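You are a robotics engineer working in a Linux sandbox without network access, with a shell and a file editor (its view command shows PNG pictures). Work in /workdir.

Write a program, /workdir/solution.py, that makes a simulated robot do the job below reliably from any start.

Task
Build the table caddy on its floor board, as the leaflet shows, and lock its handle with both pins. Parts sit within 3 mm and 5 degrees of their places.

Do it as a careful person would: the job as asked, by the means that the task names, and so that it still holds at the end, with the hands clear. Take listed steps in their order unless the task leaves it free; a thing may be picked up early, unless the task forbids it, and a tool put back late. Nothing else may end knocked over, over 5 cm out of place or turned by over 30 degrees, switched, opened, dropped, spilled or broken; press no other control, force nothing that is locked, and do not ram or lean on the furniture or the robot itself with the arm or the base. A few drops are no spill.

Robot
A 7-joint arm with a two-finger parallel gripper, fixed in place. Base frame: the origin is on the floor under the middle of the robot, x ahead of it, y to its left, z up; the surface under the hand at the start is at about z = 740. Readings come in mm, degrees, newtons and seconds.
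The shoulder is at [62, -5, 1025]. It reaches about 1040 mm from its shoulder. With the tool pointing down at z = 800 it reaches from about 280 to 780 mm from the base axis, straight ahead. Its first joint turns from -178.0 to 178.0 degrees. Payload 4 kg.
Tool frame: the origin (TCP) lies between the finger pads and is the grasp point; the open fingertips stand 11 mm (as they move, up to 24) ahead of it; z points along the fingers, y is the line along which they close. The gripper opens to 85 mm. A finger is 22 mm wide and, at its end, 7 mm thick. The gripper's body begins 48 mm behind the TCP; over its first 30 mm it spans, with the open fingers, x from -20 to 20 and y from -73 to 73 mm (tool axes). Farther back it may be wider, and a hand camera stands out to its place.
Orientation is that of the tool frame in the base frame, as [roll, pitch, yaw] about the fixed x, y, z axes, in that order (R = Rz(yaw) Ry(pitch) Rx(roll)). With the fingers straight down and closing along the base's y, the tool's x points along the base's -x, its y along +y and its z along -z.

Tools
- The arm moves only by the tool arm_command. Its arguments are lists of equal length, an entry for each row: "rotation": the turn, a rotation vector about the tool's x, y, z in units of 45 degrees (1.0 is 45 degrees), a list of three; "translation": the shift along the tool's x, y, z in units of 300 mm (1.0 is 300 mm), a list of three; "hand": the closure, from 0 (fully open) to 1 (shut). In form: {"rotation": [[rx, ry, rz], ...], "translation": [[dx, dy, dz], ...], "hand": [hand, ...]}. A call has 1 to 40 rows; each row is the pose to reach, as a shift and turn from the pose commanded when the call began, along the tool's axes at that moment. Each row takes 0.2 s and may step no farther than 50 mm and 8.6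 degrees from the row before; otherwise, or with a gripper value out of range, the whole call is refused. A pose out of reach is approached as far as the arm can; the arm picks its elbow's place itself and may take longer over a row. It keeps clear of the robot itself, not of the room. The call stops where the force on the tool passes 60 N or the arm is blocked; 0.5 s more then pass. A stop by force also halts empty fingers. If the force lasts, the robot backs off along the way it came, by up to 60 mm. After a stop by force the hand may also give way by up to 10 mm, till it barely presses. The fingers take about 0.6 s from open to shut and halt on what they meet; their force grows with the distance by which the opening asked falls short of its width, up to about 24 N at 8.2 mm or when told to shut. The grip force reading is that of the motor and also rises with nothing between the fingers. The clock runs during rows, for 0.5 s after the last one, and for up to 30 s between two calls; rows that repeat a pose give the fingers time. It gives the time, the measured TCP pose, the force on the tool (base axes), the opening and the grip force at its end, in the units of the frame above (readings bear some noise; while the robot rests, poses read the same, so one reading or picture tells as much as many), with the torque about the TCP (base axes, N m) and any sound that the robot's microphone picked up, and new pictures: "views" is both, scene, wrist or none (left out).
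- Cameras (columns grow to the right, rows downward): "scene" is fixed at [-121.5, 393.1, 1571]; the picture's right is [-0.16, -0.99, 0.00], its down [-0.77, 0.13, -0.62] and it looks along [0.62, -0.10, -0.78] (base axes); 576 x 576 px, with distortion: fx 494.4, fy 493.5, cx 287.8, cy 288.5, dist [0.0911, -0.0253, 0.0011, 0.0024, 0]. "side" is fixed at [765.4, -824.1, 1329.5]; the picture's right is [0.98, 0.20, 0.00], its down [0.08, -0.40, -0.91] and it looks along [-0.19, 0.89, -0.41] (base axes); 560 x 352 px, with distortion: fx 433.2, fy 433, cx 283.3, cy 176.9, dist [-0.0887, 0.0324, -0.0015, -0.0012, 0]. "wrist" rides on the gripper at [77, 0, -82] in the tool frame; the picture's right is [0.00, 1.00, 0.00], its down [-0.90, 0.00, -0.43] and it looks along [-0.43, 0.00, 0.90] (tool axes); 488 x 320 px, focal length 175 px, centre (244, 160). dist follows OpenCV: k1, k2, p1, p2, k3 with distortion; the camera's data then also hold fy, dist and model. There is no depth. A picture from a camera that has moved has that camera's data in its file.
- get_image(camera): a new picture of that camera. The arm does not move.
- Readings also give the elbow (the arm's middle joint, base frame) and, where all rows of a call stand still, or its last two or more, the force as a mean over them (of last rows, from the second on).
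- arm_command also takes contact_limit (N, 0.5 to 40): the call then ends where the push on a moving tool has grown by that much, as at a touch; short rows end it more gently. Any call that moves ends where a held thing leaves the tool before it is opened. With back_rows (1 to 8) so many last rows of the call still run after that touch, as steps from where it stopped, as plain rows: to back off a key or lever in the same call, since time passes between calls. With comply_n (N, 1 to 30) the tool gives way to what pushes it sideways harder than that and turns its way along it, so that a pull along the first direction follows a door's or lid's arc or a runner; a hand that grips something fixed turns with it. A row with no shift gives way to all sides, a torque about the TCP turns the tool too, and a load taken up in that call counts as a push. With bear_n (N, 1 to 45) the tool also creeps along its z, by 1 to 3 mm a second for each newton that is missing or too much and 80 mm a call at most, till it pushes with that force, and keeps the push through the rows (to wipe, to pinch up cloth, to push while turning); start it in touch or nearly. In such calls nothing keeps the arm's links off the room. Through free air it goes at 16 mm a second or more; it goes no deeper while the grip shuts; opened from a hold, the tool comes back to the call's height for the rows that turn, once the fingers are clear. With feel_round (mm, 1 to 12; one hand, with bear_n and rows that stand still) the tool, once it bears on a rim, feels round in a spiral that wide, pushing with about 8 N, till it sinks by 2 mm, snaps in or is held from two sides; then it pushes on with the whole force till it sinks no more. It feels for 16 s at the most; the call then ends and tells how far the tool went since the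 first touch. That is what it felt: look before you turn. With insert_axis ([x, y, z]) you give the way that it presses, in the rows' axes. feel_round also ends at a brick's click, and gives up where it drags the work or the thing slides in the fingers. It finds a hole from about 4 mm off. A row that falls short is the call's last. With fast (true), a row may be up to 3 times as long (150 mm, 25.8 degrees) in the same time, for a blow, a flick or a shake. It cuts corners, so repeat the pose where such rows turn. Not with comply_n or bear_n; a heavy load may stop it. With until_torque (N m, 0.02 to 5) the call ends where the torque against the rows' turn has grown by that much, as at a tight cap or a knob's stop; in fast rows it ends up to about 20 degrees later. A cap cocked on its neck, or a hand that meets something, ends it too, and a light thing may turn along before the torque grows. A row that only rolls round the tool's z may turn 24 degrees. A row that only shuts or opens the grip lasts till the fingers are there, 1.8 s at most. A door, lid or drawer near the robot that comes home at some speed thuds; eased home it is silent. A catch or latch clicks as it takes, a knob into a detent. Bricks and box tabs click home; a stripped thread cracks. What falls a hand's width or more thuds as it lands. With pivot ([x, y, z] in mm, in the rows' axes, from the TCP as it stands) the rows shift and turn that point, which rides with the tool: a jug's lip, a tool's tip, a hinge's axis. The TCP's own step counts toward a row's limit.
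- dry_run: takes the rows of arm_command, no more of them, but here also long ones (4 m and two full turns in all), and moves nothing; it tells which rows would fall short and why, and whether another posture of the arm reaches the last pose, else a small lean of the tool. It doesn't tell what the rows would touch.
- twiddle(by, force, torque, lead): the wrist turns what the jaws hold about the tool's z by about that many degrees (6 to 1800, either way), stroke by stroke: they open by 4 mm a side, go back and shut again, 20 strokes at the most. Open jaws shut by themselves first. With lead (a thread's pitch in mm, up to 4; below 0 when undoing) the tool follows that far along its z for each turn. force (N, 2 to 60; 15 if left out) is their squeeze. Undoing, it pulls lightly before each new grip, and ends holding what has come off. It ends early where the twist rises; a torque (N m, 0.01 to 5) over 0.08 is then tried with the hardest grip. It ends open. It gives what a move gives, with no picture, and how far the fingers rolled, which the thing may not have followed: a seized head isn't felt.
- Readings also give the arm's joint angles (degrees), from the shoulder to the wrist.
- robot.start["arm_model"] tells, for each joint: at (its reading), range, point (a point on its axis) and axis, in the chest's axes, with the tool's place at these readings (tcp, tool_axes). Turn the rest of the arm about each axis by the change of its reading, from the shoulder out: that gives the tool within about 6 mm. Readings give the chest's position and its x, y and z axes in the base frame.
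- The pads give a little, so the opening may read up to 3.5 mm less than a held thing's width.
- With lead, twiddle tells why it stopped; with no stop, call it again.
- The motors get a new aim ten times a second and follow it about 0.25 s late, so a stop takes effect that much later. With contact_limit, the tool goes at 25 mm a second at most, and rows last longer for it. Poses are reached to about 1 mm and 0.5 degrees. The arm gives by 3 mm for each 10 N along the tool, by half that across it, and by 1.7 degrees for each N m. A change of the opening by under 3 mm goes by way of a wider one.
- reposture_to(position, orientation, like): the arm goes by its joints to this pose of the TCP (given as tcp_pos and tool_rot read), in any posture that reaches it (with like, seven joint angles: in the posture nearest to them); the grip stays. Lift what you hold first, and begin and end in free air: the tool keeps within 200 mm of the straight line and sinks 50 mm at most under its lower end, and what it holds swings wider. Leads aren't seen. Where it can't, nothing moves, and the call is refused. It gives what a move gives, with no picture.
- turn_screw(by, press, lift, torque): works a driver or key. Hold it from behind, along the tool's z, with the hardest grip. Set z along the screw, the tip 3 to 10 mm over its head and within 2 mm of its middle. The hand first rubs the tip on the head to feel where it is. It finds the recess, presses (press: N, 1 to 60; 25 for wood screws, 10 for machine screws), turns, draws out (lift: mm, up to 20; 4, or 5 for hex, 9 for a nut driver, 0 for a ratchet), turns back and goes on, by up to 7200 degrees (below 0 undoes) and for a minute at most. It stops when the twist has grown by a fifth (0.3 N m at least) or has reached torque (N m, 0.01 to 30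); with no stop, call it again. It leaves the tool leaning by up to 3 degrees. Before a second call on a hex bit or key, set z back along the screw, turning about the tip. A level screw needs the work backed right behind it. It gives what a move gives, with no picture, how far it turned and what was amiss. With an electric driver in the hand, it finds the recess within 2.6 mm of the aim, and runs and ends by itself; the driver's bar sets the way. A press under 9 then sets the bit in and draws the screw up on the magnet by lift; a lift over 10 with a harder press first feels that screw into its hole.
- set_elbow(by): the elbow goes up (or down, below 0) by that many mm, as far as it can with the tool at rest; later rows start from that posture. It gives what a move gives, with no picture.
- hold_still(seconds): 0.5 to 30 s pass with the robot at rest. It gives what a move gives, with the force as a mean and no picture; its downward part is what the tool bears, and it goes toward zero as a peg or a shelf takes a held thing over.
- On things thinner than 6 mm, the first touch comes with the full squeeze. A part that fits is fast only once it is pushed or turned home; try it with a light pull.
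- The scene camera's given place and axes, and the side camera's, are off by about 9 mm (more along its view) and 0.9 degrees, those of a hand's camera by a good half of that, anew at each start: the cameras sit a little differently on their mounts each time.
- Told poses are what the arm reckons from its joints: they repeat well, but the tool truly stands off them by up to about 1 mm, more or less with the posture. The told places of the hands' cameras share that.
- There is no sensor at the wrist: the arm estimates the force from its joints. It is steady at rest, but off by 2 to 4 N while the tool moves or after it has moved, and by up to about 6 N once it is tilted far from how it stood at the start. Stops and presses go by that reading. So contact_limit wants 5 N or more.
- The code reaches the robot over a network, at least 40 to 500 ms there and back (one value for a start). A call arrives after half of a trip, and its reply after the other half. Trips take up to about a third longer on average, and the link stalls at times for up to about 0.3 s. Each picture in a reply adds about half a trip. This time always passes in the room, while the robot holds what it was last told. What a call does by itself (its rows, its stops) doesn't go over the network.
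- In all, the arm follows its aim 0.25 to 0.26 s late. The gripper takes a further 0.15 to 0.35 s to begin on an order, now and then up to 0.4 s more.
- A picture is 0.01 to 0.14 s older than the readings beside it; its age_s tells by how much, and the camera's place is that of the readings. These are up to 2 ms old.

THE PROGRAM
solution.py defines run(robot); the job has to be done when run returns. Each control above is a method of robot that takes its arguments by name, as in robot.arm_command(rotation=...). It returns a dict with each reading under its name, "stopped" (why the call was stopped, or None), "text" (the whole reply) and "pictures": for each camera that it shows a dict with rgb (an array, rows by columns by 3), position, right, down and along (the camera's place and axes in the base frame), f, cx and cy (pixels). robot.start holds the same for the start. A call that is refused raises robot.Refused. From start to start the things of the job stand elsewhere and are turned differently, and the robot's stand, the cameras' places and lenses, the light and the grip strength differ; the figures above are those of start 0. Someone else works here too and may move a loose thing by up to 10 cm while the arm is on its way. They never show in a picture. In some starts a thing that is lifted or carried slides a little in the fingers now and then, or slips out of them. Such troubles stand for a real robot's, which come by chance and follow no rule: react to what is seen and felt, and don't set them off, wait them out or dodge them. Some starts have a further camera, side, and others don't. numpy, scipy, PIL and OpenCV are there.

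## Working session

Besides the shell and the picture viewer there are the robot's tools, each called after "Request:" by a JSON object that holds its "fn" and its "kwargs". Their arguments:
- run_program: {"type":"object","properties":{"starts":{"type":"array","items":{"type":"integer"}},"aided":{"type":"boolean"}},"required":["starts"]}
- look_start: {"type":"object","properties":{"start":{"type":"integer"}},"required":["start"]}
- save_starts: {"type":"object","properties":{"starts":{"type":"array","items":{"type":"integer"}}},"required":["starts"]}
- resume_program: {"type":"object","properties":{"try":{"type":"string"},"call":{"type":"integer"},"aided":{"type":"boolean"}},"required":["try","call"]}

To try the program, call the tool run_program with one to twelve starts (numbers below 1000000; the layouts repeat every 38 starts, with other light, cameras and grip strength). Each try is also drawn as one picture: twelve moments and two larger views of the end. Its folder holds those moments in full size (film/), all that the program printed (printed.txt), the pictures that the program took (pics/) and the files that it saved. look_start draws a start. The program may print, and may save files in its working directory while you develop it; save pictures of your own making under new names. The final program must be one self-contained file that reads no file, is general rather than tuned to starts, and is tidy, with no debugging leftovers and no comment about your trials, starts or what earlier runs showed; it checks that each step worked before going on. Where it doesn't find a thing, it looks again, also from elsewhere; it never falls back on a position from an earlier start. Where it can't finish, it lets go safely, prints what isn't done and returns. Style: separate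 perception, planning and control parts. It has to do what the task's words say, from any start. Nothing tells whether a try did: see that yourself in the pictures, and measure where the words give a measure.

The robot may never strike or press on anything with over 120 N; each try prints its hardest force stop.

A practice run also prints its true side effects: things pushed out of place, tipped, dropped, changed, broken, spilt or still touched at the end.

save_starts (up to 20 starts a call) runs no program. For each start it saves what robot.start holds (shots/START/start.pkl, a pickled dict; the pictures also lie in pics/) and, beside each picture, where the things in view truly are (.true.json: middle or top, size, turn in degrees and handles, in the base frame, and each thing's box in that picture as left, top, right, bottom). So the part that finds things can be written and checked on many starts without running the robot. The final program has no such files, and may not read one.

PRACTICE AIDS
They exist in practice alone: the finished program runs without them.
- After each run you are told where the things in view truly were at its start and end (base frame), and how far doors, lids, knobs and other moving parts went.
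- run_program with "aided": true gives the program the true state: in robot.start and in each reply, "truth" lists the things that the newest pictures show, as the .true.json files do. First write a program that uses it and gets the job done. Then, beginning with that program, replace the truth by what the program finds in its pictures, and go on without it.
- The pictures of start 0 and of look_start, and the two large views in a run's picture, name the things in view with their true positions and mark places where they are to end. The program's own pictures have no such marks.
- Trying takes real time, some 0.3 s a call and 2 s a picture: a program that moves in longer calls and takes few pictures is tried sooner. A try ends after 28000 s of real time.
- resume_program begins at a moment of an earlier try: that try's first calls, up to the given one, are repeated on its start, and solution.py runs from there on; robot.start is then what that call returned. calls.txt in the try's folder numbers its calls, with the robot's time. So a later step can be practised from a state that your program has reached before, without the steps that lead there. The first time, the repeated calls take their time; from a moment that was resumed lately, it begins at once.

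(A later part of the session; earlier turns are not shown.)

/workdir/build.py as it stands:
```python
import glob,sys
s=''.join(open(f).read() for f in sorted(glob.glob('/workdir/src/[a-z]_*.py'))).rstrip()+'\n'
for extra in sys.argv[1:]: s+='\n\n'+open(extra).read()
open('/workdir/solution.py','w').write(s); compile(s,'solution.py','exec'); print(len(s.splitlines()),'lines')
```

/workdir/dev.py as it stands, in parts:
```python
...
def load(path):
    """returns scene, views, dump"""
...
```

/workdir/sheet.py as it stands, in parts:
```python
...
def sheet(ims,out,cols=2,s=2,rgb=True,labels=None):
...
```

Request:
{"fn": "run_program", "kwargs": {"starts": [722,723,724,725,726,727,728,729,730,731,732,733]}}

```text
start 722: the program ran to its end; ended at 656 s after 446 calls; force stops 0; side effects: none; picture: runs/048_start722/film.png
truly, at the start (base frame, mm): caddy floor middle [510.0, 331.0, 748.0], turned 70.0 degrees; end board middle [244.0, 601.0, 845.0], turned 51.0 degrees; side rail middle [692.0, 91.0, 767.0], turned 37.0 degrees; end board middle [295.0, 560.0, 845.0], turned 51.0 degrees; side rail middle [727.0, 45.0, 767.0], turned 37.0 degrees; short divider middle [186.0, 480.0, 767.0], turned -39.0 degrees; handle bar middle [686.0, 148.0, 757.0], turned -144.0 degrees; locking pin middle [280.0, 438.0, 779.0], turned -39.0 degrees; locking pin middle [330.0, 500.0, 779.0], turned -39.0 degrees; parts board middle [683.0, 103.0, 750.0], turned -53.0 degrees
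truly, at the end (base frame, mm): caddy floor middle [510.0, 331.0, 748.0], turned 70.0 degrees; end board middle [478.0, 242.0, 834.0], turned -20.0 degrees; side rail middle [471.0, 345.0, 798.0], turned 70.0 degrees; end board middle [542.0, 420.0, 834.0], turned -20.0 degrees; side rail middle [550.0, 317.0, 798.0], turned 70.0 degrees; short divider middle [510.0, 331.0, 798.0], turned -20.0 degrees; handle bar middle [510.0, 331.0, 901.0], turned -110.0 degrees; locking pin middle [546.0, 431.0, 913.0], turned -110.0 degrees; locking pin middle [474.0, 232.0, 913.0], turned -110.0 degrees; caddy leaflet middle [683.0, 514.0, 873.0], turned -45.0 degrees; parts board middle [683.0, 103.0, 750.0], turned -53.0 degrees; parts board middle [262.0, 527.0, 757.0], turned -39.0 degrees
The caddy is built and its handle is locked with both pins.

start 723: the program ran to its end; ended at 1101 s after 639 calls; force stops 0; side effects: none; picture: runs/048_start723/film.png
truly, at the start (base frame, mm): caddy floor middle [490.0, 497.0, 748.0], turned -164.0 degrees; end board middle [185.0, 759.0, 845.0], turned 52.0 degrees; side rail middle [640.0, 293.0, 767.0], turned 46.0 degrees; end board middle [236.0, 720.0, 845.0], turned 52.0 degrees; side rail middle [682.0, 253.0, 767.0], turned 46.0 degrees; short divider middle [129.0, 638.0, 767.0], turned -38.0 degrees; handle bar middle [413.0, 310.0, 754.0], turned 150.0 degrees; locking pin middle [223.0, 597.0, 779.0], turned -38.0 degrees; locking pin middle [272.0, 660.0, 779.0], turned -38.0 degrees; parts board middle [629.0, 304.0, 750.0], turned -44.0 degrees
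truly, at the end (base frame, mm): caddy floor middle [519.0, 498.0, 748.0], turned -164.0 degrees; end board middle [611.0, 524.0, 834.0], turned 106.0 degrees; side rail middle [507.0, 539.0, 798.0], turned 16.0 degrees; end board middle [428.0, 472.0, 834.0], turned 106.0 degrees; side rail middle [530.0, 458.0, 798.0], turned 16.0 degrees; short divider middle [519.0, 498.0, 798.0], turned 106.0 degrees; handle bar middle [520.0, 498.0, 901.0], turned -164.0 degrees; locking pin middle [622.0, 527.0, 913.0], turned -164.0 degrees; locking pin middle [419.0, 469.0, 913.0], turned -164.0 degrees; parts board middle [628.0, 305.0, 750.0], turned -44.0 degrees; caddy leaflet middle [651.0, 695.0, 873.0], turned -45.0 degrees
The caddy is built and its handle is locked with both pins.

start 724: the program ran to its end; ended at 711 s after 373 calls; force stops 0; side effects: none; picture: runs/048_start724/film.png
truly, at the start (base frame, mm): caddy floor middle [434.0, 400.0, 748.0], turned 29.0 degrees; end board middle [220.0, 629.0, 845.0], turned 40.0 degrees; side rail middle [595.0, 145.0, 767.0], turned 42.0 degrees; end board middle [262.0, 579.0, 845.0], turned 40.0 degrees; side rail middle [633.0, 102.0, 767.0], turned 42.0 degrees; short divider middle [140.0, 522.0, 767.0], turned -50.0 degrees; handle bar middle [516.0, 156.0, 757.0], turned 60.0 degrees; locking pin middle [224.0, 462.0, 779.0], turned -50.0 degrees; locking pin middle [285.0, 514.0, 779.0], turned -50.0 degrees; parts board middle [224.0, 554.0, 757.0], turned -50.0 degrees
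truly, at the end (base frame, mm): caddy floor middle [434.0, 401.0, 748.0], turned 29.0 degrees; end board middle [517.0, 447.0, 834.0], turned 119.0 degrees; side rail middle [413.0, 437.0, 798.0], turned 29.0 degrees; end board middle [351.0, 354.0, 834.0], turned -61.0 degrees; side rail middle [455.0, 364.0, 798.0], turned 29.0 degrees; short divider middle [434.0, 401.0, 798.0], turned -61.0 degrees; handle bar middle [433.0, 400.0, 901.0], turned 29.0 degrees; locking pin middle [525.0, 452.0, 913.0], turned 29.0 degrees; locking pin middle [341.0, 348.0, 913.0], turned 29.0 degrees; caddy leaflet middle [652.0, 550.0, 873.0], turned -44.0 degrees; parts board middle [224.0, 554.0, 757.0], turned -50.0 degrees; parts board middle [585.0, 156.0, 750.0], turned -48.0 degrees
The caddy is built and its handle is locked with both pins.

start 725: the program ran to its end; ended at 810 s after 457 calls; force stops 0; side effects: none; picture: runs/048_start725/film.png
truly, at the start (base frame, mm): caddy floor middle [441.0, 439.0, 748.0], turned -47.0 degrees; end board middle [143.0, 648.0, 845.0], turned 56.0 degrees; side rail middle [628.0, 176.0, 767.0], turned 53.0 degrees; end board middle [197.0, 611.0, 845.0], turned 56.0 degrees; side rail middle [675.0, 141.0, 767.0], turned 53.0 degrees; short divider middle [95.0, 523.0, 767.0], turned -34.0 degrees; handle bar middle [327.0, 297.0, 748.0], turned -71.0 degrees; locking pin middle [192.0, 488.0, 779.0], turned -34.0 degrees; locking pin middle [237.0, 554.0, 779.0], turned -34.0 degrees; parts board middle [616.0, 185.0, 750.0], turned -37.0 degrees
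truly, at the end (base frame, mm): caddy floor middle [441.0, 440.0, 748.0], turned -47.0 degrees; end board middle [376.0, 510.0, 834.0], turned 43.0 degrees; side rail middle [471.0, 469.0, 798.0], turned 133.0 degrees; end board middle [506.0, 371.0, 834.0], turned 43.0 degrees; side rail middle [410.0, 412.0, 798.0], turned -47.0 degrees; short divider middle [441.0, 440.0, 798.0], turned -137.0 degrees; handle bar middle [441.0, 440.0, 901.0], turned 133.0 degrees; locking pin middle [369.0, 518.0, 913.0], turned 133.0 degrees; locking pin middle [513.0, 364.0, 913.0], turned -47.0 degrees; caddy leaflet middle [607.0, 576.0, 873.0], turned -46.0 degrees; parts board middle [167.0, 576.0, 757.0], turned -34.0 degrees; parts board middle [616.0, 185.0, 750.0], turned -37.0 degrees
The caddy is built and its handle is locked with both pins.

start 726: the program ran to its end; ended at 671 s after 429 calls; force stops 0; side effects: none; picture: runs/048_start726/film.png
truly, at the start (base frame, mm): caddy floor middle [386.0, 458.0, 748.0], turned -141.0 degrees; end board middle [147.0, 684.0, 845.0], turned 31.0 degrees; side rail middle [599.0, 185.0, 767.0], turned 64.0 degrees; end board middle [181.0, 628.0, 845.0], turned 31.0 degrees; side rail middle [651.0, 159.0, 767.0], turned 64.0 degrees; short divider middle [51.0, 591.0, 767.0], turned -59.0 degrees; handle bar middle [395.0, 299.0, 748.0], turned 36.0 degrees; locking pin middle [125.0, 518.0, 779.0], turned -59.0 degrees; locking pin middle [193.0, 560.0, 779.0], turned -59.0 degrees; parts board middle [140.0, 609.0, 757.0], turned -59.0 degrees
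truly, at the end (base frame, mm): caddy floor middle [389.0, 460.0, 748.0], turned -141.0 degrees; end board middle [463.0, 519.0, 834.0], turned 129.0 degrees; side rail middle [415.0, 427.0, 798.0], turned 39.0 degrees; end board middle [315.0, 401.0, 834.0], turned 129.0 degrees; side rail middle [362.0, 493.0, 798.0], turned 39.0 degrees; short divider middle [389.0, 460.0, 798.0], turned 129.0 degrees; handle bar middle [389.0, 460.0, 901.0], turned -141.0 degrees; locking pin middle [307.0, 394.0, 913.0], turned 39.0 degrees; locking pin middle [472.0, 526.0, 913.0], turned -141.0 degrees; caddy leaflet middle [558.0, 630.0, 873.0], turned -44.0 degrees; parts board middle [141.0, 610.0, 757.0], turned -59.0 degrees; parts board middle [586.0, 191.0, 750.0], turned -26.0 degrees
The caddy is built and its handle is locked with both pins.

start 727: the program ran to its end; ended at 633 s after 404 calls; force stops 0; side effects: none; picture: runs/048_start727/film.png
truly, at the start (base frame, mm): caddy floor middle [338.0, 386.0, 748.0], turned -37.0 degrees; end board middle [157.0, 706.0, 845.0], turned 57.0 degrees; side rail middle [580.0, 218.0, 767.0], turned 42.0 degrees; end board middle [211.0, 671.0, 845.0], turned 57.0 degrees; side rail middle [619.0, 175.0, 767.0], turned 42.0 degrees; short divider middle [111.0, 581.0, 767.0], turned -33.0 degrees; handle bar middle [524.0, 437.0, 753.0], turned 142.0 degrees; locking pin middle [209.0, 547.0, 779.0], turned -33.0 degrees; locking pin middle [252.0, 615.0, 779.0], turned -33.0 degrees; parts board middle [570.0, 229.0, 750.0], turned -48.0 degrees
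truly, at the end (base frame, mm): caddy floor middle [339.0, 385.0, 748.0], turned -38.0 degrees; end board middle [263.0, 443.0, 834.0], turned 52.0 degrees; side rail middle [313.0, 352.0, 798.0], turned -38.0 degrees; end board middle [414.0, 328.0, 834.0], turned 53.0 degrees; side rail middle [364.0, 419.0, 798.0], turned -38.0 degrees; short divider middle [339.0, 386.0, 798.0], turned 53.0 degrees; handle bar middle [338.0, 386.0, 901.0], turned -38.0 degrees; locking pin middle [255.0, 450.0, 913.0], turned -38.0 degrees; locking pin middle [422.0, 321.0, 913.0], turned -37.0 degrees; caddy leaflet middle [615.0, 589.0, 873.0], turned -45.0 degrees; parts board middle [571.0, 229.0, 750.0], turned -48.0 degrees; parts board middle [183.0, 636.0, 757.0], turned -33.0 degrees
The caddy is built and its handle is locked with both pins.

start 728: the program ran to its end; ended at 582 s after 382 calls; force stops 0; side effects: none; picture: runs/048_start728/film.png
truly, at the start (base frame, mm): caddy floor middle [443.0, 392.0, 748.0], turned -178.0 degrees; end board middle [293.0, 716.0, 845.0], turned 55.0 degrees; side rail middle [684.0, 245.0, 767.0], turned 46.0 degrees; end board middle [346.0, 679.0, 845.0], turned 55.0 degrees; side rail middle [726.0, 204.0, 767.0], turned 46.0 degrees; short divider middle [242.0, 593.0, 767.0], turned -35.0 degrees; handle bar middle [591.0, 262.0, 757.0], turned 29.0 degrees; locking pin middle [338.0, 555.0, 779.0], turned -35.0 degrees; locking pin middle [384.0, 621.0, 779.0], turned -35.0 degrees; parts board middle [315.0, 645.0, 757.0], turned -35.0 degrees
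truly, at the end (base frame, mm): caddy floor middle [443.0, 393.0, 748.0], turned -178.0 degrees; end board middle [538.0, 396.0, 834.0], turned 92.0 degrees; side rail middle [445.0, 351.0, 798.0], turned 2.0 degrees; end board middle [348.0, 390.0, 834.0], turned 92.0 degrees; side rail middle [442.0, 435.0, 798.0], turned 2.0 degrees; short divider middle [443.0, 393.0, 798.0], turned 92.0 degrees; handle bar middle [444.0, 393.0, 901.0], turned 2.0 degrees; locking pin middle [338.0, 390.0, 913.0], turned -178.0 degrees; locking pin middle [550.0, 395.0, 913.0], turned -178.0 degrees; caddy leaflet middle [740.0, 552.0, 873.0], turned -43.0 degrees; parts board middle [673.0, 255.0, 750.0], turned -44.0 degrees; parts board middle [315.0, 645.0, 757.0], turned -35.0 degrees
The caddy is built and its handle is locked with both pins.

start 729: the program ran to its end; ended at 613 s after 405 calls; force stops 0; side effects: none; picture: runs/048_start729/film.png
truly, at the start (base frame, mm): caddy floor middle [425.0, 328.0, 748.0], turned 13.0 degrees; end board middle [222.0, 632.0, 845.0], turned 36.0 degrees; side rail middle [675.0, 132.0, 767.0], turned 49.0 degrees; end board middle [261.0, 580.0, 845.0], turned 36.0 degrees; side rail middle [718.0, 94.0, 767.0], turned 49.0 degrees; short divider middle [136.0, 531.0, 767.0], turned -54.0 degrees; handle bar middle [698.0, 221.0, 757.0], turned 41.0 degrees; locking pin middle [215.0, 465.0, 779.0], turned -54.0 degrees; locking pin middle [280.0, 513.0, 779.0], turned -54.0 degrees; parts board middle [663.0, 142.0, 750.0], turned -41.0 degrees
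truly, at the end (base frame, mm): caddy floor middle [425.0, 328.0, 748.0], turned 13.0 degrees; end board middle [333.0, 307.0, 834.0], turned 103.0 degrees; side rail middle [415.0, 369.0, 798.0], turned -167.0 degrees; end board middle [517.0, 350.0, 834.0], turned -77.0 degrees; side rail middle [435.0, 287.0, 798.0], turned 13.0 degrees; short divider middle [425.0, 328.0, 798.0], turned -76.0 degrees; handle bar middle [424.0, 328.0, 901.0], turned 13.0 degrees; locking pin middle [527.0, 352.0, 913.0], turned 13.0 degrees; locking pin middle [321.0, 304.0, 913.0], turned -167.0 degrees; caddy leaflet middle [584.0, 575.0, 873.0], turned -45.0 degrees; parts board middle [663.0, 142.0, 750.0], turned -41.0 degrees; parts board middle [222.0, 557.0, 757.0], turned -54.0 degrees
The caddy is built and its handle is locked with both pins.

start 730: the program ran to its end; ended at 1872 s after 1023 calls; force stops 0; side effects: none; picture: runs/048_start730/film.png
truly, at the start (base frame, mm): caddy floor middle [371.0, 345.0, 748.0], turned 73.0 degrees; end board middle [208.0, 650.0, 845.0], turned 50.0 degrees; side rail middle [649.0, 147.0, 767.0], turned 41.0 degrees; end board middle [258.0, 609.0, 845.0], turned 50.0 degrees; side rail middle [687.0, 103.0, 767.0], turned 41.0 degrees; short divider middle [149.0, 531.0, 767.0], turned -40.0 degrees; handle bar middle [529.0, 153.0, 757.0], turned -157.0 degrees; locking pin middle [242.0, 487.0, 779.0], turned -40.0 degrees; locking pin middle [293.0, 548.0, 779.0], turned -40.0 degrees; parts board middle [639.0, 158.0, 750.0], turned -49.0 degrees
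truly, at the end (base frame, mm): caddy floor middle [372.0, 345.0, 748.0], turned 73.0 degrees; end board middle [344.0, 254.0, 834.0], turned -17.0 degrees; side rail middle [332.0, 357.0, 798.0], turned 73.0 degrees; end board middle [400.0, 436.0, 834.0], turned -17.0 degrees; side rail middle [412.0, 332.0, 798.0], turned -107.0 degrees; short divider middle [373.0, 345.0, 798.0], turned -17.0 degrees; handle bar middle [373.0, 346.0, 901.0], turned -107.0 degrees; locking pin middle [403.0, 447.0, 913.0], turned 74.0 degrees; locking pin middle [342.0, 245.0, 913.0], turned -107.0 degrees; caddy leaflet middle [631.0, 550.0, 873.0], turned -48.0 degrees; parts board middle [227.0, 577.0, 757.0], turned -39.0 degrees; parts board middle [648.0, 162.0, 750.0], turned -49.0 degrees
The caddy is built and its handle is locked with both pins.

start 731: the program ran to its end; ended at 610 s after 392 calls; force stops 0; side effects: none; picture: runs/048_start731/film.png
truly, at the start (base frame, mm): caddy floor middle [433.0, 339.0, 748.0], turned 89.0 degrees; end board middle [212.0, 612.0, 845.0], turned 47.0 degrees; side rail middle [630.0, 100.0, 767.0], turned 42.0 degrees; end board middle [259.0, 568.0, 845.0], turned 47.0 degrees; side rail middle [668.0, 57.0, 767.0], turned 42.0 degrees; short divider middle [145.0, 497.0, 767.0], turned -43.0 degrees; handle bar middle [546.0, 163.0, 757.0], turned -153.0 degrees; locking pin middle [235.0, 447.0, 779.0], turned -43.0 degrees; locking pin middle [289.0, 505.0, 779.0], turned -43.0 degrees; parts board middle [225.0, 538.0, 757.0], turned -43.0 degrees; parts board middle [620.0, 112.0, 750.0], turned -48.0 degrees; caddy leaflet middle [632.0, 532.0, 873.0], turned -42.0 degrees
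truly, at the end (base frame, mm): caddy floor middle [435.0, 340.0, 748.0], turned 89.0 degrees; end board middle [437.0, 435.0, 834.0], turned 179.0 degrees; side rail middle [477.0, 339.0, 798.0], turned -91.0 degrees; end board middle [434.0, 245.0, 834.0], turned 179.0 degrees; side rail middle [393.0, 341.0, 798.0], turned 89.0 degrees; short divider middle [435.0, 340.0, 798.0], turned 179.0 degrees; handle bar middle [435.0, 340.0, 901.0], turned -91.0 degrees; locking pin middle [437.0, 446.0, 913.0], turned -91.0 degrees; locking pin middle [434.0, 235.0, 913.0], turned -91.0 degrees; caddy leaflet middle [632.0, 532.0, 873.0], turned -42.0 degrees; parts board middle [225.0, 538.0, 757.0], turned -43.0 degrees; parts board middle [620.0, 112.0, 750.0], turned -48.0 degrees
The caddy is built and its handle is locked with both pins.

start 732: the program ran to its end; ended at 610 s after 387 calls; force stops 0; side effects: none; picture: runs/048_start732/film.png
truly, at the start (base frame, mm): caddy floor middle [314.0, 431.0, 748.0], turned 27.0 degrees; end board middle [135.0, 651.0, 845.0], turned 43.0 degrees; side rail middle [510.0, 161.0, 767.0], turned 33.0 degrees; end board middle [179.0, 603.0, 845.0], turned 43.0 degrees; side rail middle [542.0, 113.0, 767.0], turned 33.0 degrees; short divider middle [60.0, 541.0, 767.0], turned -47.0 degrees; handle bar middle [481.0, 282.0, 757.0], turned -161.0 degrees; locking pin middle [146.0, 484.0, 779.0], turned -47.0 degrees; locking pin middle [205.0, 539.0, 779.0], turned -47.0 degrees; parts board middle [502.0, 174.0, 750.0], turned -57.0 degrees; caddy leaflet middle [566.0, 558.0, 873.0], turned -47.0 degrees; parts board middle [143.0, 577.0, 757.0], turned -47.0 degrees
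truly, at the end (base frame, mm): caddy floor middle [315.0, 431.0, 748.0], turned 27.0 degrees; end board middle [230.0, 388.0, 834.0], turned -63.0 degrees; side rail middle [295.0, 469.0, 798.0], turned 27.0 degrees; end board middle [399.0, 475.0, 834.0], turned -63.0 degrees; side rail middle [334.0, 394.0, 798.0], turned 27.0 degrees; short divider middle [314.0, 431.0, 798.0], turned -62.0 degrees; handle bar middle [314.0, 431.0, 901.0], turned -152.0 degrees; locking pin middle [220.0, 382.0, 913.0], turned 28.0 degrees; locking pin middle [408.0, 480.0, 913.0], turned 28.0 degrees; caddy leaflet middle [566.0, 558.0, 873.0], turned -47.0 degrees; parts board middle [143.0, 577.0, 757.0], turned -47.0 degrees; parts board middle [502.0, 174.0, 750.0], turned -57.0 degrees
The caddy is built and its handle is locked with both pins.

start 733: the program ran to its end; ended at 675 s after 435 calls; force stops 0; side effects: none; picture: runs/048_start733/film.png
truly, at the start (base frame, mm): caddy floor middle [406.0, 357.0, 748.0], turned -99.0 degrees; end board middle [255.0, 709.0, 845.0], turned 31.0 degrees; side rail middle [679.0, 192.0, 767.0], turned 45.0 degrees; end board middle [289.0, 653.0, 845.0], turned 31.0 degrees; side rail middle [720.0, 151.0, 767.0], turned 45.0 degrees; short divider middle [160.0, 616.0, 767.0], turned -59.0 degrees; handle bar middle [603.0, 272.0, 757.0], turned -126.0 degrees; locking pin middle [233.0, 543.0, 779.0], turned -59.0 degrees; locking pin middle [301.0, 585.0, 779.0], turned -59.0 degrees; parts board middle [248.0, 634.0, 757.0], turned -59.0 degrees
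truly, at the end (base frame, mm): caddy floor middle [407.0, 360.0, 748.0], turned -98.0 degrees; end board middle [421.0, 454.0, 834.0], turned -8.0 degrees; side rail middle [449.0, 354.0, 798.0], turned -98.0 degrees; end board middle [394.0, 266.0, 834.0], turned -8.0 degrees; side rail middle [366.0, 366.0, 798.0], turned 82.0 degrees; short divider middle [408.0, 360.0, 798.0], turned 172.0 degrees; handle bar middle [407.0, 360.0, 901.0], turned 82.0 degrees; locking pin middle [392.0, 256.0, 913.0], turned 82.0 degrees; locking pin middle [423.0, 465.0, 913.0], turned 82.0 degrees; caddy leaflet middle [648.0, 620.0, 873.0], turned -45.0 degrees; parts board middle [668.0, 203.0, 750.0], turned -45.0 degrees; parts board middle [248.0, 635.0, 757.0], turned -59.0 degrees
The caddy is built and its handle is locked with both pins.
```

```bash
cd /workdir && ls runs/048_start730 runs/048_start723 && cat runs/048_start730/printed.txt | head -20; sed -n 1,12p runs/048_start723/calls.txt | cut -c1-220; ls runs/048_start730/pics | wc -l
```

```text
runs/048_start723:
calls.txt
film
film.png
pics
printed.txt
solution.py

runs/048_start730:
calls.txt
film
film.png
pics
printed.txt
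solution.py
The caddy is built and its handle is locked with both pins.
1 2.3 s arm_command
2 5.1 s arm_command
3 7.1 s set_elbow
4 8.4 s hold_still
5 8.7 s get_image
6 9.1 s get_image
7 9.5 s get_image
8 13.3 s arm_command
9 14.6 s hold_still
10 14.9 s get_image
11 15.3 s get_image
12 15.7 s get_image
640
```

View /workdir/runs/048_start730/film.png

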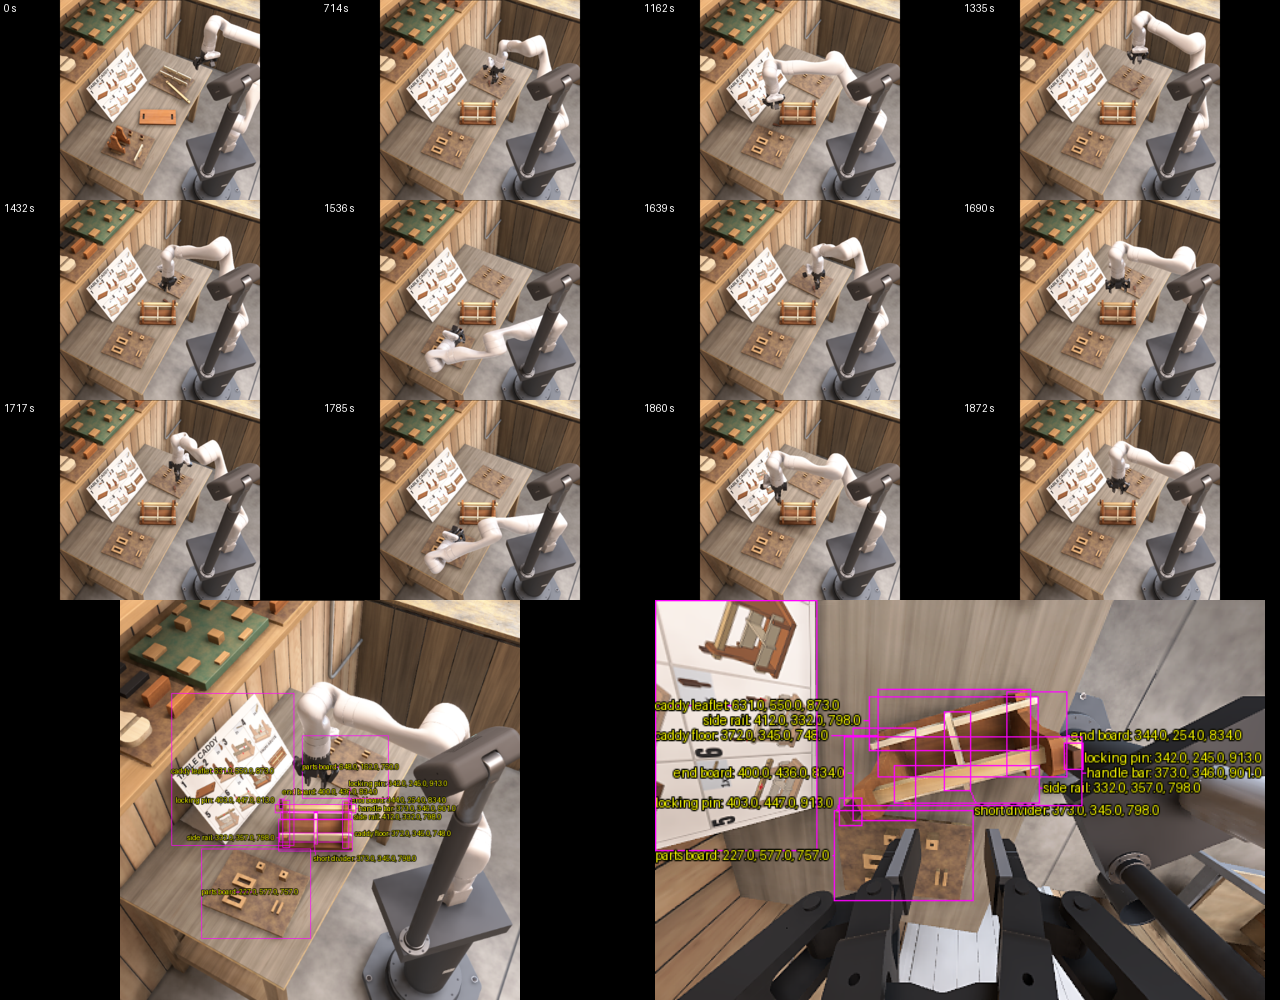

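View /workdir/runs/048_start723/film.png

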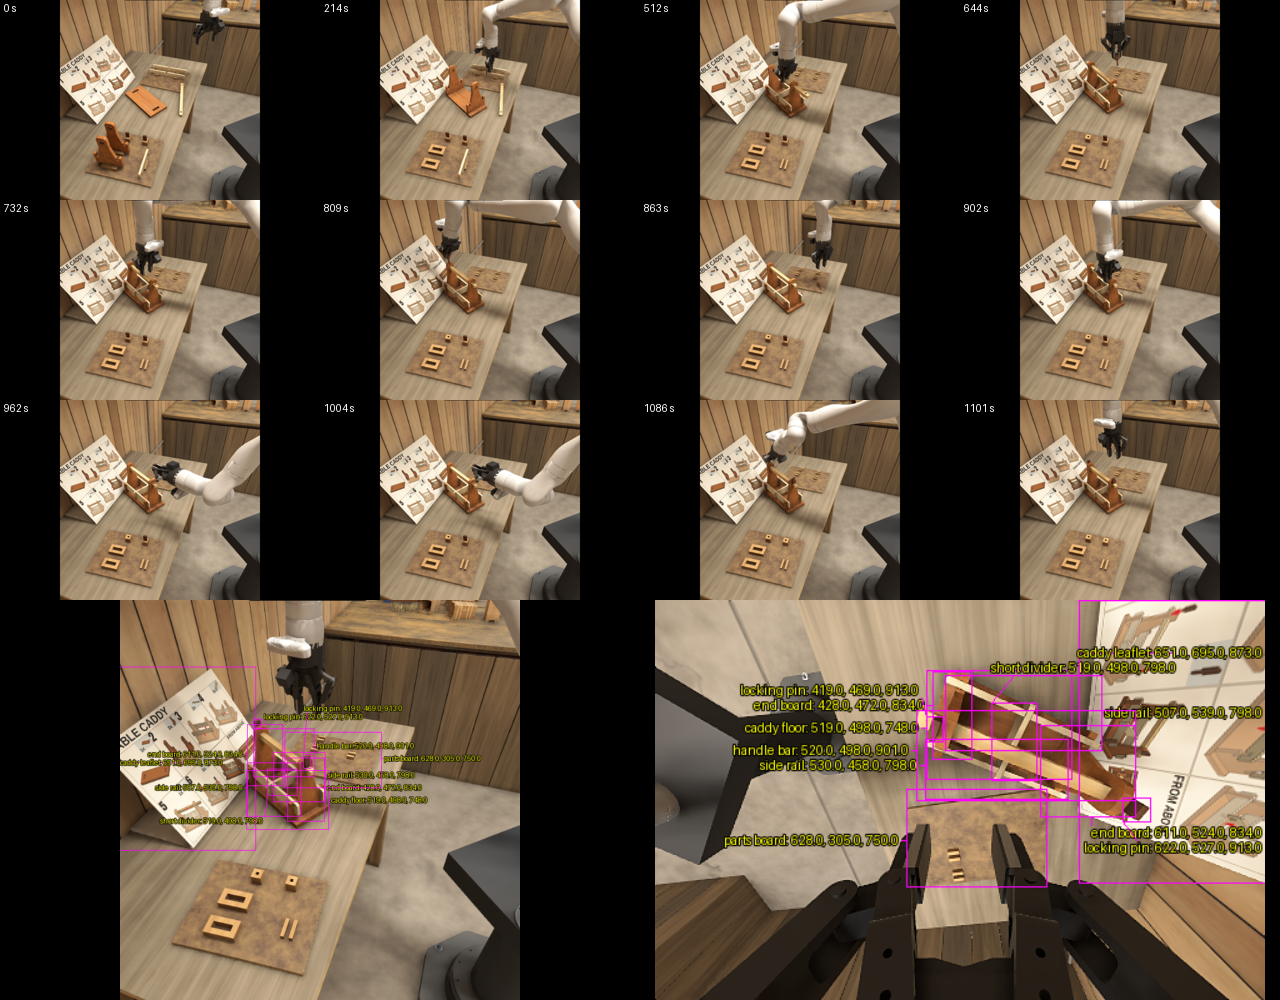

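```bash
cd /workdir && ls runs/048_start723/pics | head -8; ls runs/048_start723/pics | grep -c scene; cat sheet.py | head -30; cat runs/048_start723/pics/$(ls runs/048_start723/pics | grep json | sed -n 5p) | head -c 600
```

```text
000_scene.json
000_scene.png
000_side.json
000_side.png
000_wrist.json
000_wrist.png
006_scene.json
006_scene.png
190
import cv2,numpy as np
def sheet(ims,out,cols=2,s=2,rgb=True,labels=None):
    L=[]
    for k,im in enumerate(ims):
        im=np.ascontiguousarray(im[...,::-1] if rgb else im)
        if s!=1: im=cv2.resize(im,None,fx=s,fy=s,interpolation=cv2.INTER_CUBIC if s>1 else cv2.INTER_AREA)
        cv2.putText(im,str(labels[k] if labels else k),(4,18),0,0.6,(0,255,255),2); L.append(im)
    H=max(i.shape[0] for i in L); W=max(i.shape[1] for i in L)
    L=[cv2.copyMakeBorder(i,0,H-i.shape[0],0,W-i.shape[1],0) for i in L]
    while len(L)%cols: L.append(L[0]*0)
    cv2.imwrite(out,np.vstack([np.hstack(L[r:r+cols]) for r in range(0,len(L),cols)]))
{"position": [361.8, 412.1, 1121.6], "right": [-0.3279, 0.9447, 0.0004], "down": [0.8539, 0.2962, 0.428], "along": [0.4042, 0.1408, -0.9038], "f": 174.6, "cx": 244.0, "cy": 160.0, "age_s": 0.104}
```

```bash
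cd /workdir && cat > tl2.py <<'EOF'
import sys,glob,cv2,json,numpy as np
from sheet import sheet
run=sys.argv[1]; a,b,n=map(int,sys.argv[2:5]); cam=sys.argv[5] if len(sys.argv)>5 else 'scene'
crop=list(map(int,sys.argv[6:10])) if len(sys.argv)>9 else None
fs=sorted(glob.glob(f'runs/{run}/pics/*_{cam}.png'),key=lambda f:int(f.split('/')[-1].split('_')[0]))
fs=[f for f in fs if a<=int(f.split('/')[-1].split('_')[0])<=b]
idx=sorted(set(np.linspace(0,len(fs)-1,n).round().astype(int)))
ims=[cv2.imread(fs[i]) for i in idx]
if crop: ims=[im[crop[1]:crop[3],crop[0]:crop[2]] for im in ims]
cols=int(sys.argv[10]) if len(sys.argv)>10 else 5
s=1500/cols/ims[0].shape[1]
sheet(ims,'v/tl2.jpg',cols=cols,s=s,rgb=False,labels=[fs[i].split('/')[-1].split('_')[0] for i in idx])
EOF
python tl2.py 048_start723 0 420 20 scene 100 100 420 420 5; ls runs/048_start723/pics | sort -n | tail -2
```

```text
665_side.json
665_side.png
```

View /workdir/v/tl2.jpg

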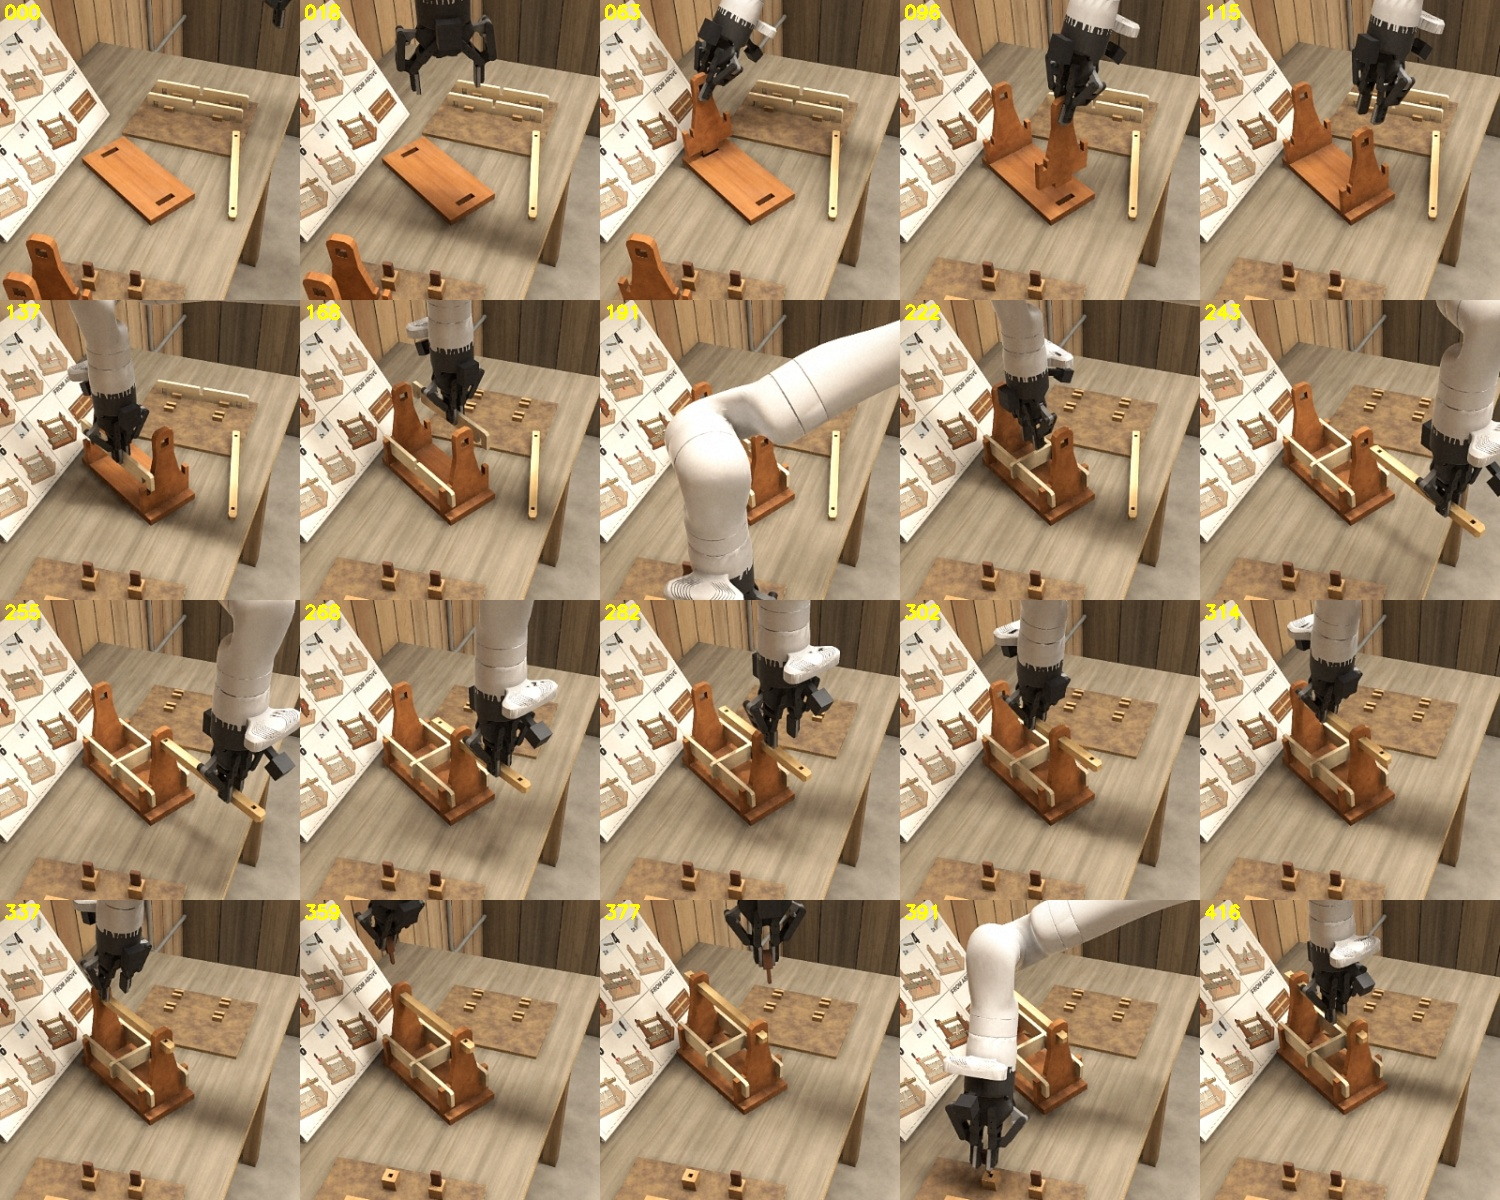

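```bash
cd /workdir && ls runs/048_start723/pics | grep png | sort -n | awk -F_ '$1>=350 && $1<=380' | tr '\n' ' '; echo; sed -n 325,365p runs/048_start723/calls.txt | cut -c1-200; python - <<'EOF'
import glob,cv2,json
from sheet import sheet
fs=sorted(glob.glob('runs/048_start723/pics/*.png'),key=lambda f:int(f.split('/')[-1].split('_')[0]))
fs=[f for f in fs if 352<=int(f.split('/')[-1].split('_')[0])<=380]
ims=[]
for f in fs:
    im=cv2.imread(f)
    if 'scene' in f: im=im[40:400,60:420]
    ims.append(cv2.resize(im,(375,int(375*im.shape[0]/im.shape[1]))))
    if 'wrist' in f: print(f, json.load(open(f[:-3]+'json'))['position'], json.load(open(f[:-3]+'json'))['along'])
sheet(ims,'v/tl2.jpg',cols=4,s=1,rgb=False,labels=[f.split('/')[-1][:-4] for f in fs])
EOF
```

```text
358_wrist.png 359_scene.png 362_wrist.png 363_scene.png 373_wrist.png 374_scene.png 377_scene.png 378_wrist.png 379_side.png 
325 599.4 s arm_command
326 600.7 s arm_command
327 602.1 s arm_command
328 603.9 s arm_command
329 606.7 s arm_command
330 614.5 s arm_command
331 615.8 s hold_still
332 616.0 s get_image
333 616.4 s get_image
334 620.0 s arm_command
335 621.3 s hold_still
336 621.5 s get_image
337 621.9 s get_image
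338 623.8 s arm_command
339 625.1 s arm_command
340 626.5 s arm_command
341 627.9 s arm_command
342 629.4 s arm_command
343 630.8 s arm_command
344 632.5 s arm_command
345 635.5 s arm_command
346 636.8 s hold_still
347 637.0 s get_image
348 637.5 s get_image
349 642.9 s arm_command
350 644.1 s hold_still
351 644.4 s get_image
352 644.8 s get_image
353 645.2 s get_image
354 652.6 s arm_command
355 653.9 s hold_still
356 654.2 s get_image
357 654.6 s get_image
358 656.3 s arm_command
359 657.6 s hold_still
360 657.9 s get_image
361 658.3 s get_image
362 661.6 s arm_command
363 662.8 s hold_still
364 663.1 s get_image
365 663.5 s get_image
runs/048_start723/pics/358_wrist.png [640.6, 538.5, 1121.1] [-0.0214, 0.0016, -0.9998]
runs/048_start723/pics/362_wrist.png [637.0, 538.3, 1070.3] [-0.0317, -0.0084, -0.9994]
runs/048_start723/pics/373_wrist.png [638.6, 539.2, 1124.8] [-0.0176, -0.0022, -0.9999]
runs/048_start723/pics/378_wrist.png [532.0, 417.3, 1119.9] [-0.4173, 0.0974, -0.9035]
```

View /workdir/v/tl2.jpg

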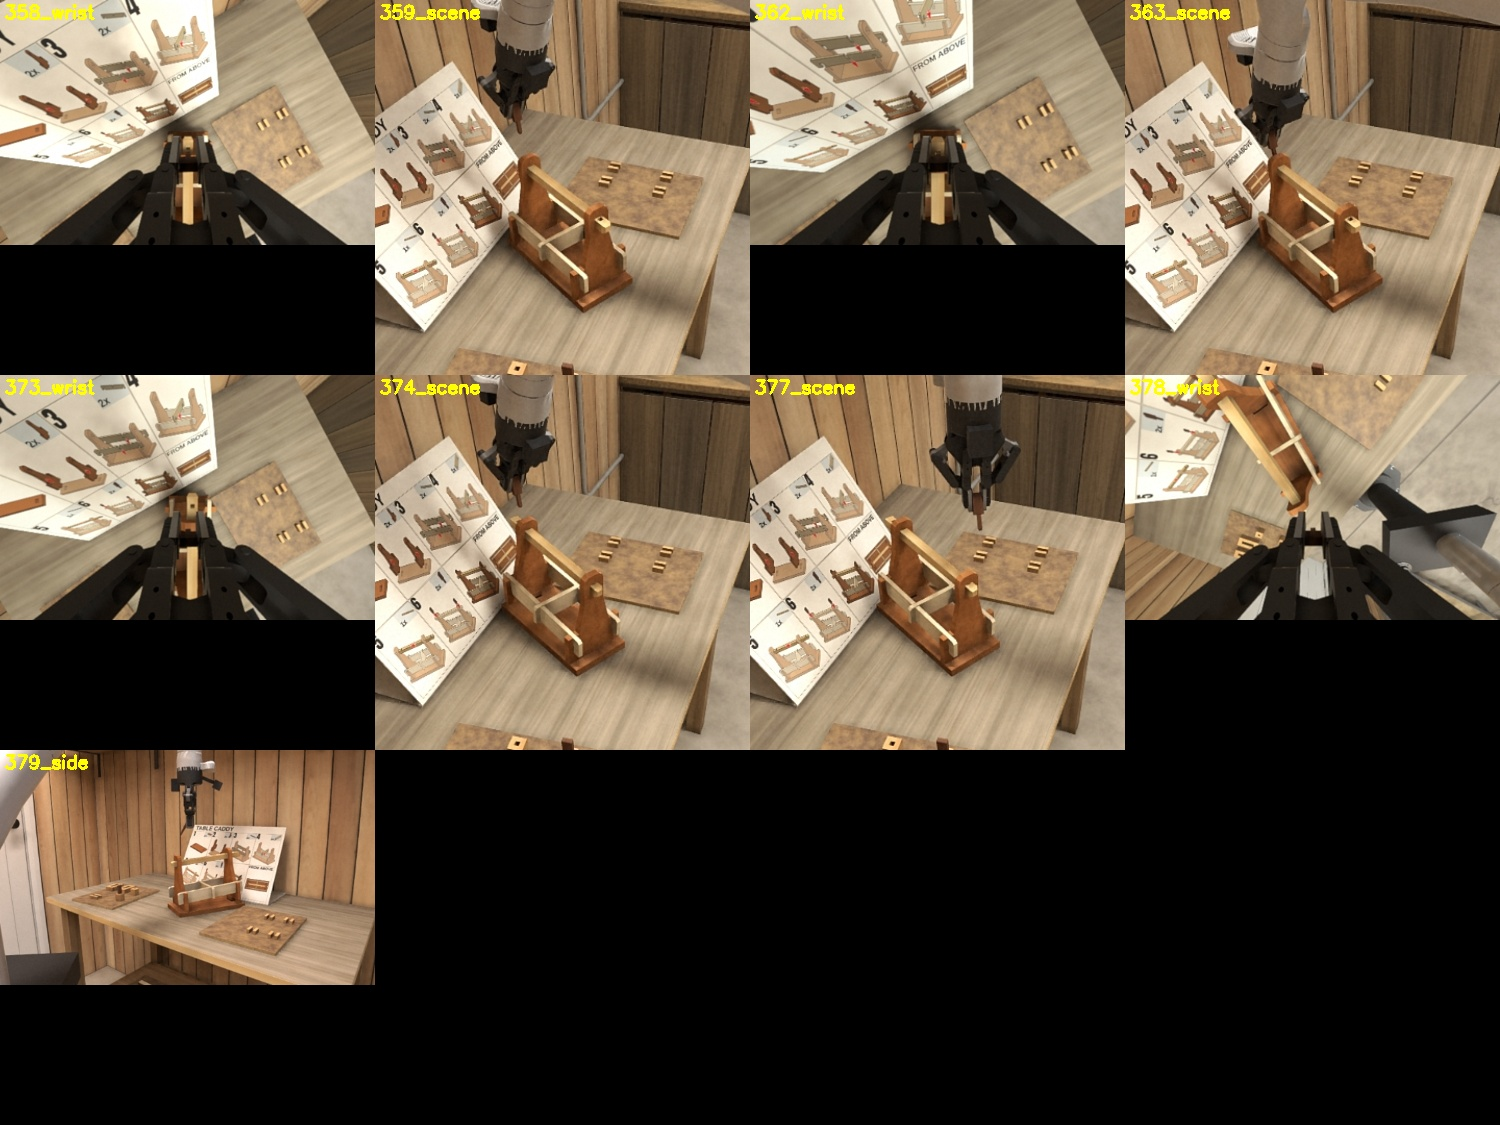

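```bash
cd /workdir && cat > solution.py <<'EOF'
def run(robot):
    def show(r):
        print(r["tcp_pos"], r["tool_rot"], r["force"], r["width"])
        for t in r.get("truth") or []:
            print("  ", str(t)[:150])
    show(robot.start)
    for cam in ("scene", "side", "wrist"):
        r = robot.get_image(camera=cam)
    show(robot.get_image(camera="scene"))
EOF
python tl2.py 048_start730 380 1100 30 scene 40 40 520 520 6; cp v/tl2.jpg v/tl730.jpg
```

```text
(no output)
```

Request:
{"fn": "resume_program", "kwargs": {"try": "048_start723", "call": 344, "aided": true}}

```text
start 723: the program crashed; ended at 634 s after 4 calls; force stops 0; side effects: caddy pin is still touched; picture: runs/049_start723/film.png
truly, at the start (base frame, mm): caddy floor middle [490.0, 497.0, 748.0], turned -164.0 degrees; end board middle [185.0, 759.0, 845.0], turned 52.0 degrees; side rail middle [640.0, 293.0, 767.0], turned 46.0 degrees; end board middle [236.0, 720.0, 845.0], turned 52.0 degrees; side rail middle [682.0, 253.0, 767.0], turned 46.0 degrees; short divider middle [129.0, 638.0, 767.0], turned -38.0 degrees; handle bar middle [413.0, 310.0, 754.0], turned 150.0 degrees; locking pin middle [223.0, 597.0, 779.0], turned -38.0 degrees; locking pin middle [272.0, 660.0, 779.0], turned -38.0 degrees; parts board middle [629.0, 304.0, 750.0], turned -44.0 degrees
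truly, at the end (base frame, mm): caddy floor middle [491.0, 498.0, 748.0], turned -164.0 degrees; end board middle [580.0, 523.0, 847.0], turned 106.0 degrees; side rail middle [478.0, 538.0, 805.0], turned 16.0 degrees; end board middle [397.0, 472.0, 834.0], turned 106.0 degrees; side rail middle [500.0, 457.0, 805.0], turned 16.0 degrees; short divider middle [489.0, 498.0, 805.0], turned 106.0 degrees; handle bar middle [492.0, 498.0, 908.0], turned -164.0 degrees; locking pin middle [223.0, 596.0, 779.0], turned -38.0 degrees; locking pin middle [595.0, 527.0, 945.0], turned -163.0 degrees; caddy leaflet middle [648.0, 691.0, 873.0], turned -45.0 degrees; parts board middle [628.0, 305.0, 750.0], turned -44.0 degrees
[600.9, 528.4, 968.2] [-179.9, -24.5, 15.2] [0.3, 0.2, -3.1] 15.9
   {'name': 'caddy floor', 'centre': [491.0, 498.0, 748.0], 'size': [240.0, 112.0, 16.0], 'yaw': -164.0, 'tilt': 0, 'foot_top_z': [740.0, 756.0]}
   {'name': 'end board', 'centre': [580.0, 522.0, 847.0], 'size': [112.0, 12.0, 186.0], 'yaw': 106.0, 'tilt': 2, 'foot_top_z': [754.0, 941.0]}
   {'name': 'side rail', 'centre': [478.0, 538.0, 805.0], 'size': [232.0, 8.0, 36.0], 'yaw': 15.0, 'tilt': 4, 'foot_top_z': [779.0, 831.0]}
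   {'name': 'end board', 'centre': [397.0, 472.0, 834.0], 'size': [112.0, 12.0, 186.0], 'yaw': 106.0, 'tilt': 2, 'foot_top_z': [741.0, 927.0]}
   {'name': 'side rail', 'centre': [500.0, 457.0, 805.0], 'size': [232.0, 8.0, 36.0], 'yaw': 16.0, 'tilt': 4, 'foot_top_z': [779.0, 831.0]}
   {'name': 'short divider', 'centre': [489.0, 497.0, 805.0], 'size': [112.0, 8.0, 36.0], 'yaw': 106.0, 'tilt': 4, 'foot_top_z': [787.0, 823.0]}
   {'name': 'handle bar', 'centre': [492.0, 498.0, 908.0], 'size': [250.0, 16.0, 16.0], 'yaw': -164.0, 'tilt': 4, 'foot_top_z': [891.0, 925.0]}
   {'name': 'locking pin', 'centre': [223.0, 596.0, 779.0], 'size': [8.0, 16.0, 56.0], 'yaw': -38.0, 'tilt': 0, 'foot_top_z': [751.0, 807.0]}
   {'name': 'locking pin', 'centre': [595.0, 527.0, 945.0], 'size': [8.0, 16.0, 56.0], 'yaw': -163.0, 'tilt': 6, 'foot_top_z': [916.0, 973.0]}
   {'name': 'caddy leaflet', 'centre': [648.0, 691.0, 873.0], 'size': [420.0, 193.0, 265.0], 'yaw': -45.0, 'tilt': 0, 'foot_top_z': [740.0, 1005.0]}
   {'name': 'parts board', 'centre': [628.0, 305.0, 750.0], 'size': [210.0, 270.0, 21.0], 'yaw': -44.0, 'tilt': 0, 'foot_top_z': [740.0, 761.0]}
Traceback (most recent call last):
  File "solution.py", line 9, in run
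    show(robot.get_image(camera="scene"))
    ~~~~^^^^^^^^^^^^^^^^^^^^^^^^^^^^^^^^^
  File "solution.py", line 3, in show
    print(r["tcp_pos"], r["tool_rot"], r["force"], r["width"])
          ~^^^^^^^^^^^
KeyError: 'tcp_pos'
```

```bash
cd /workdir && cp solution.py probe_look.py && python build.py
```

```text
2757 lines
```

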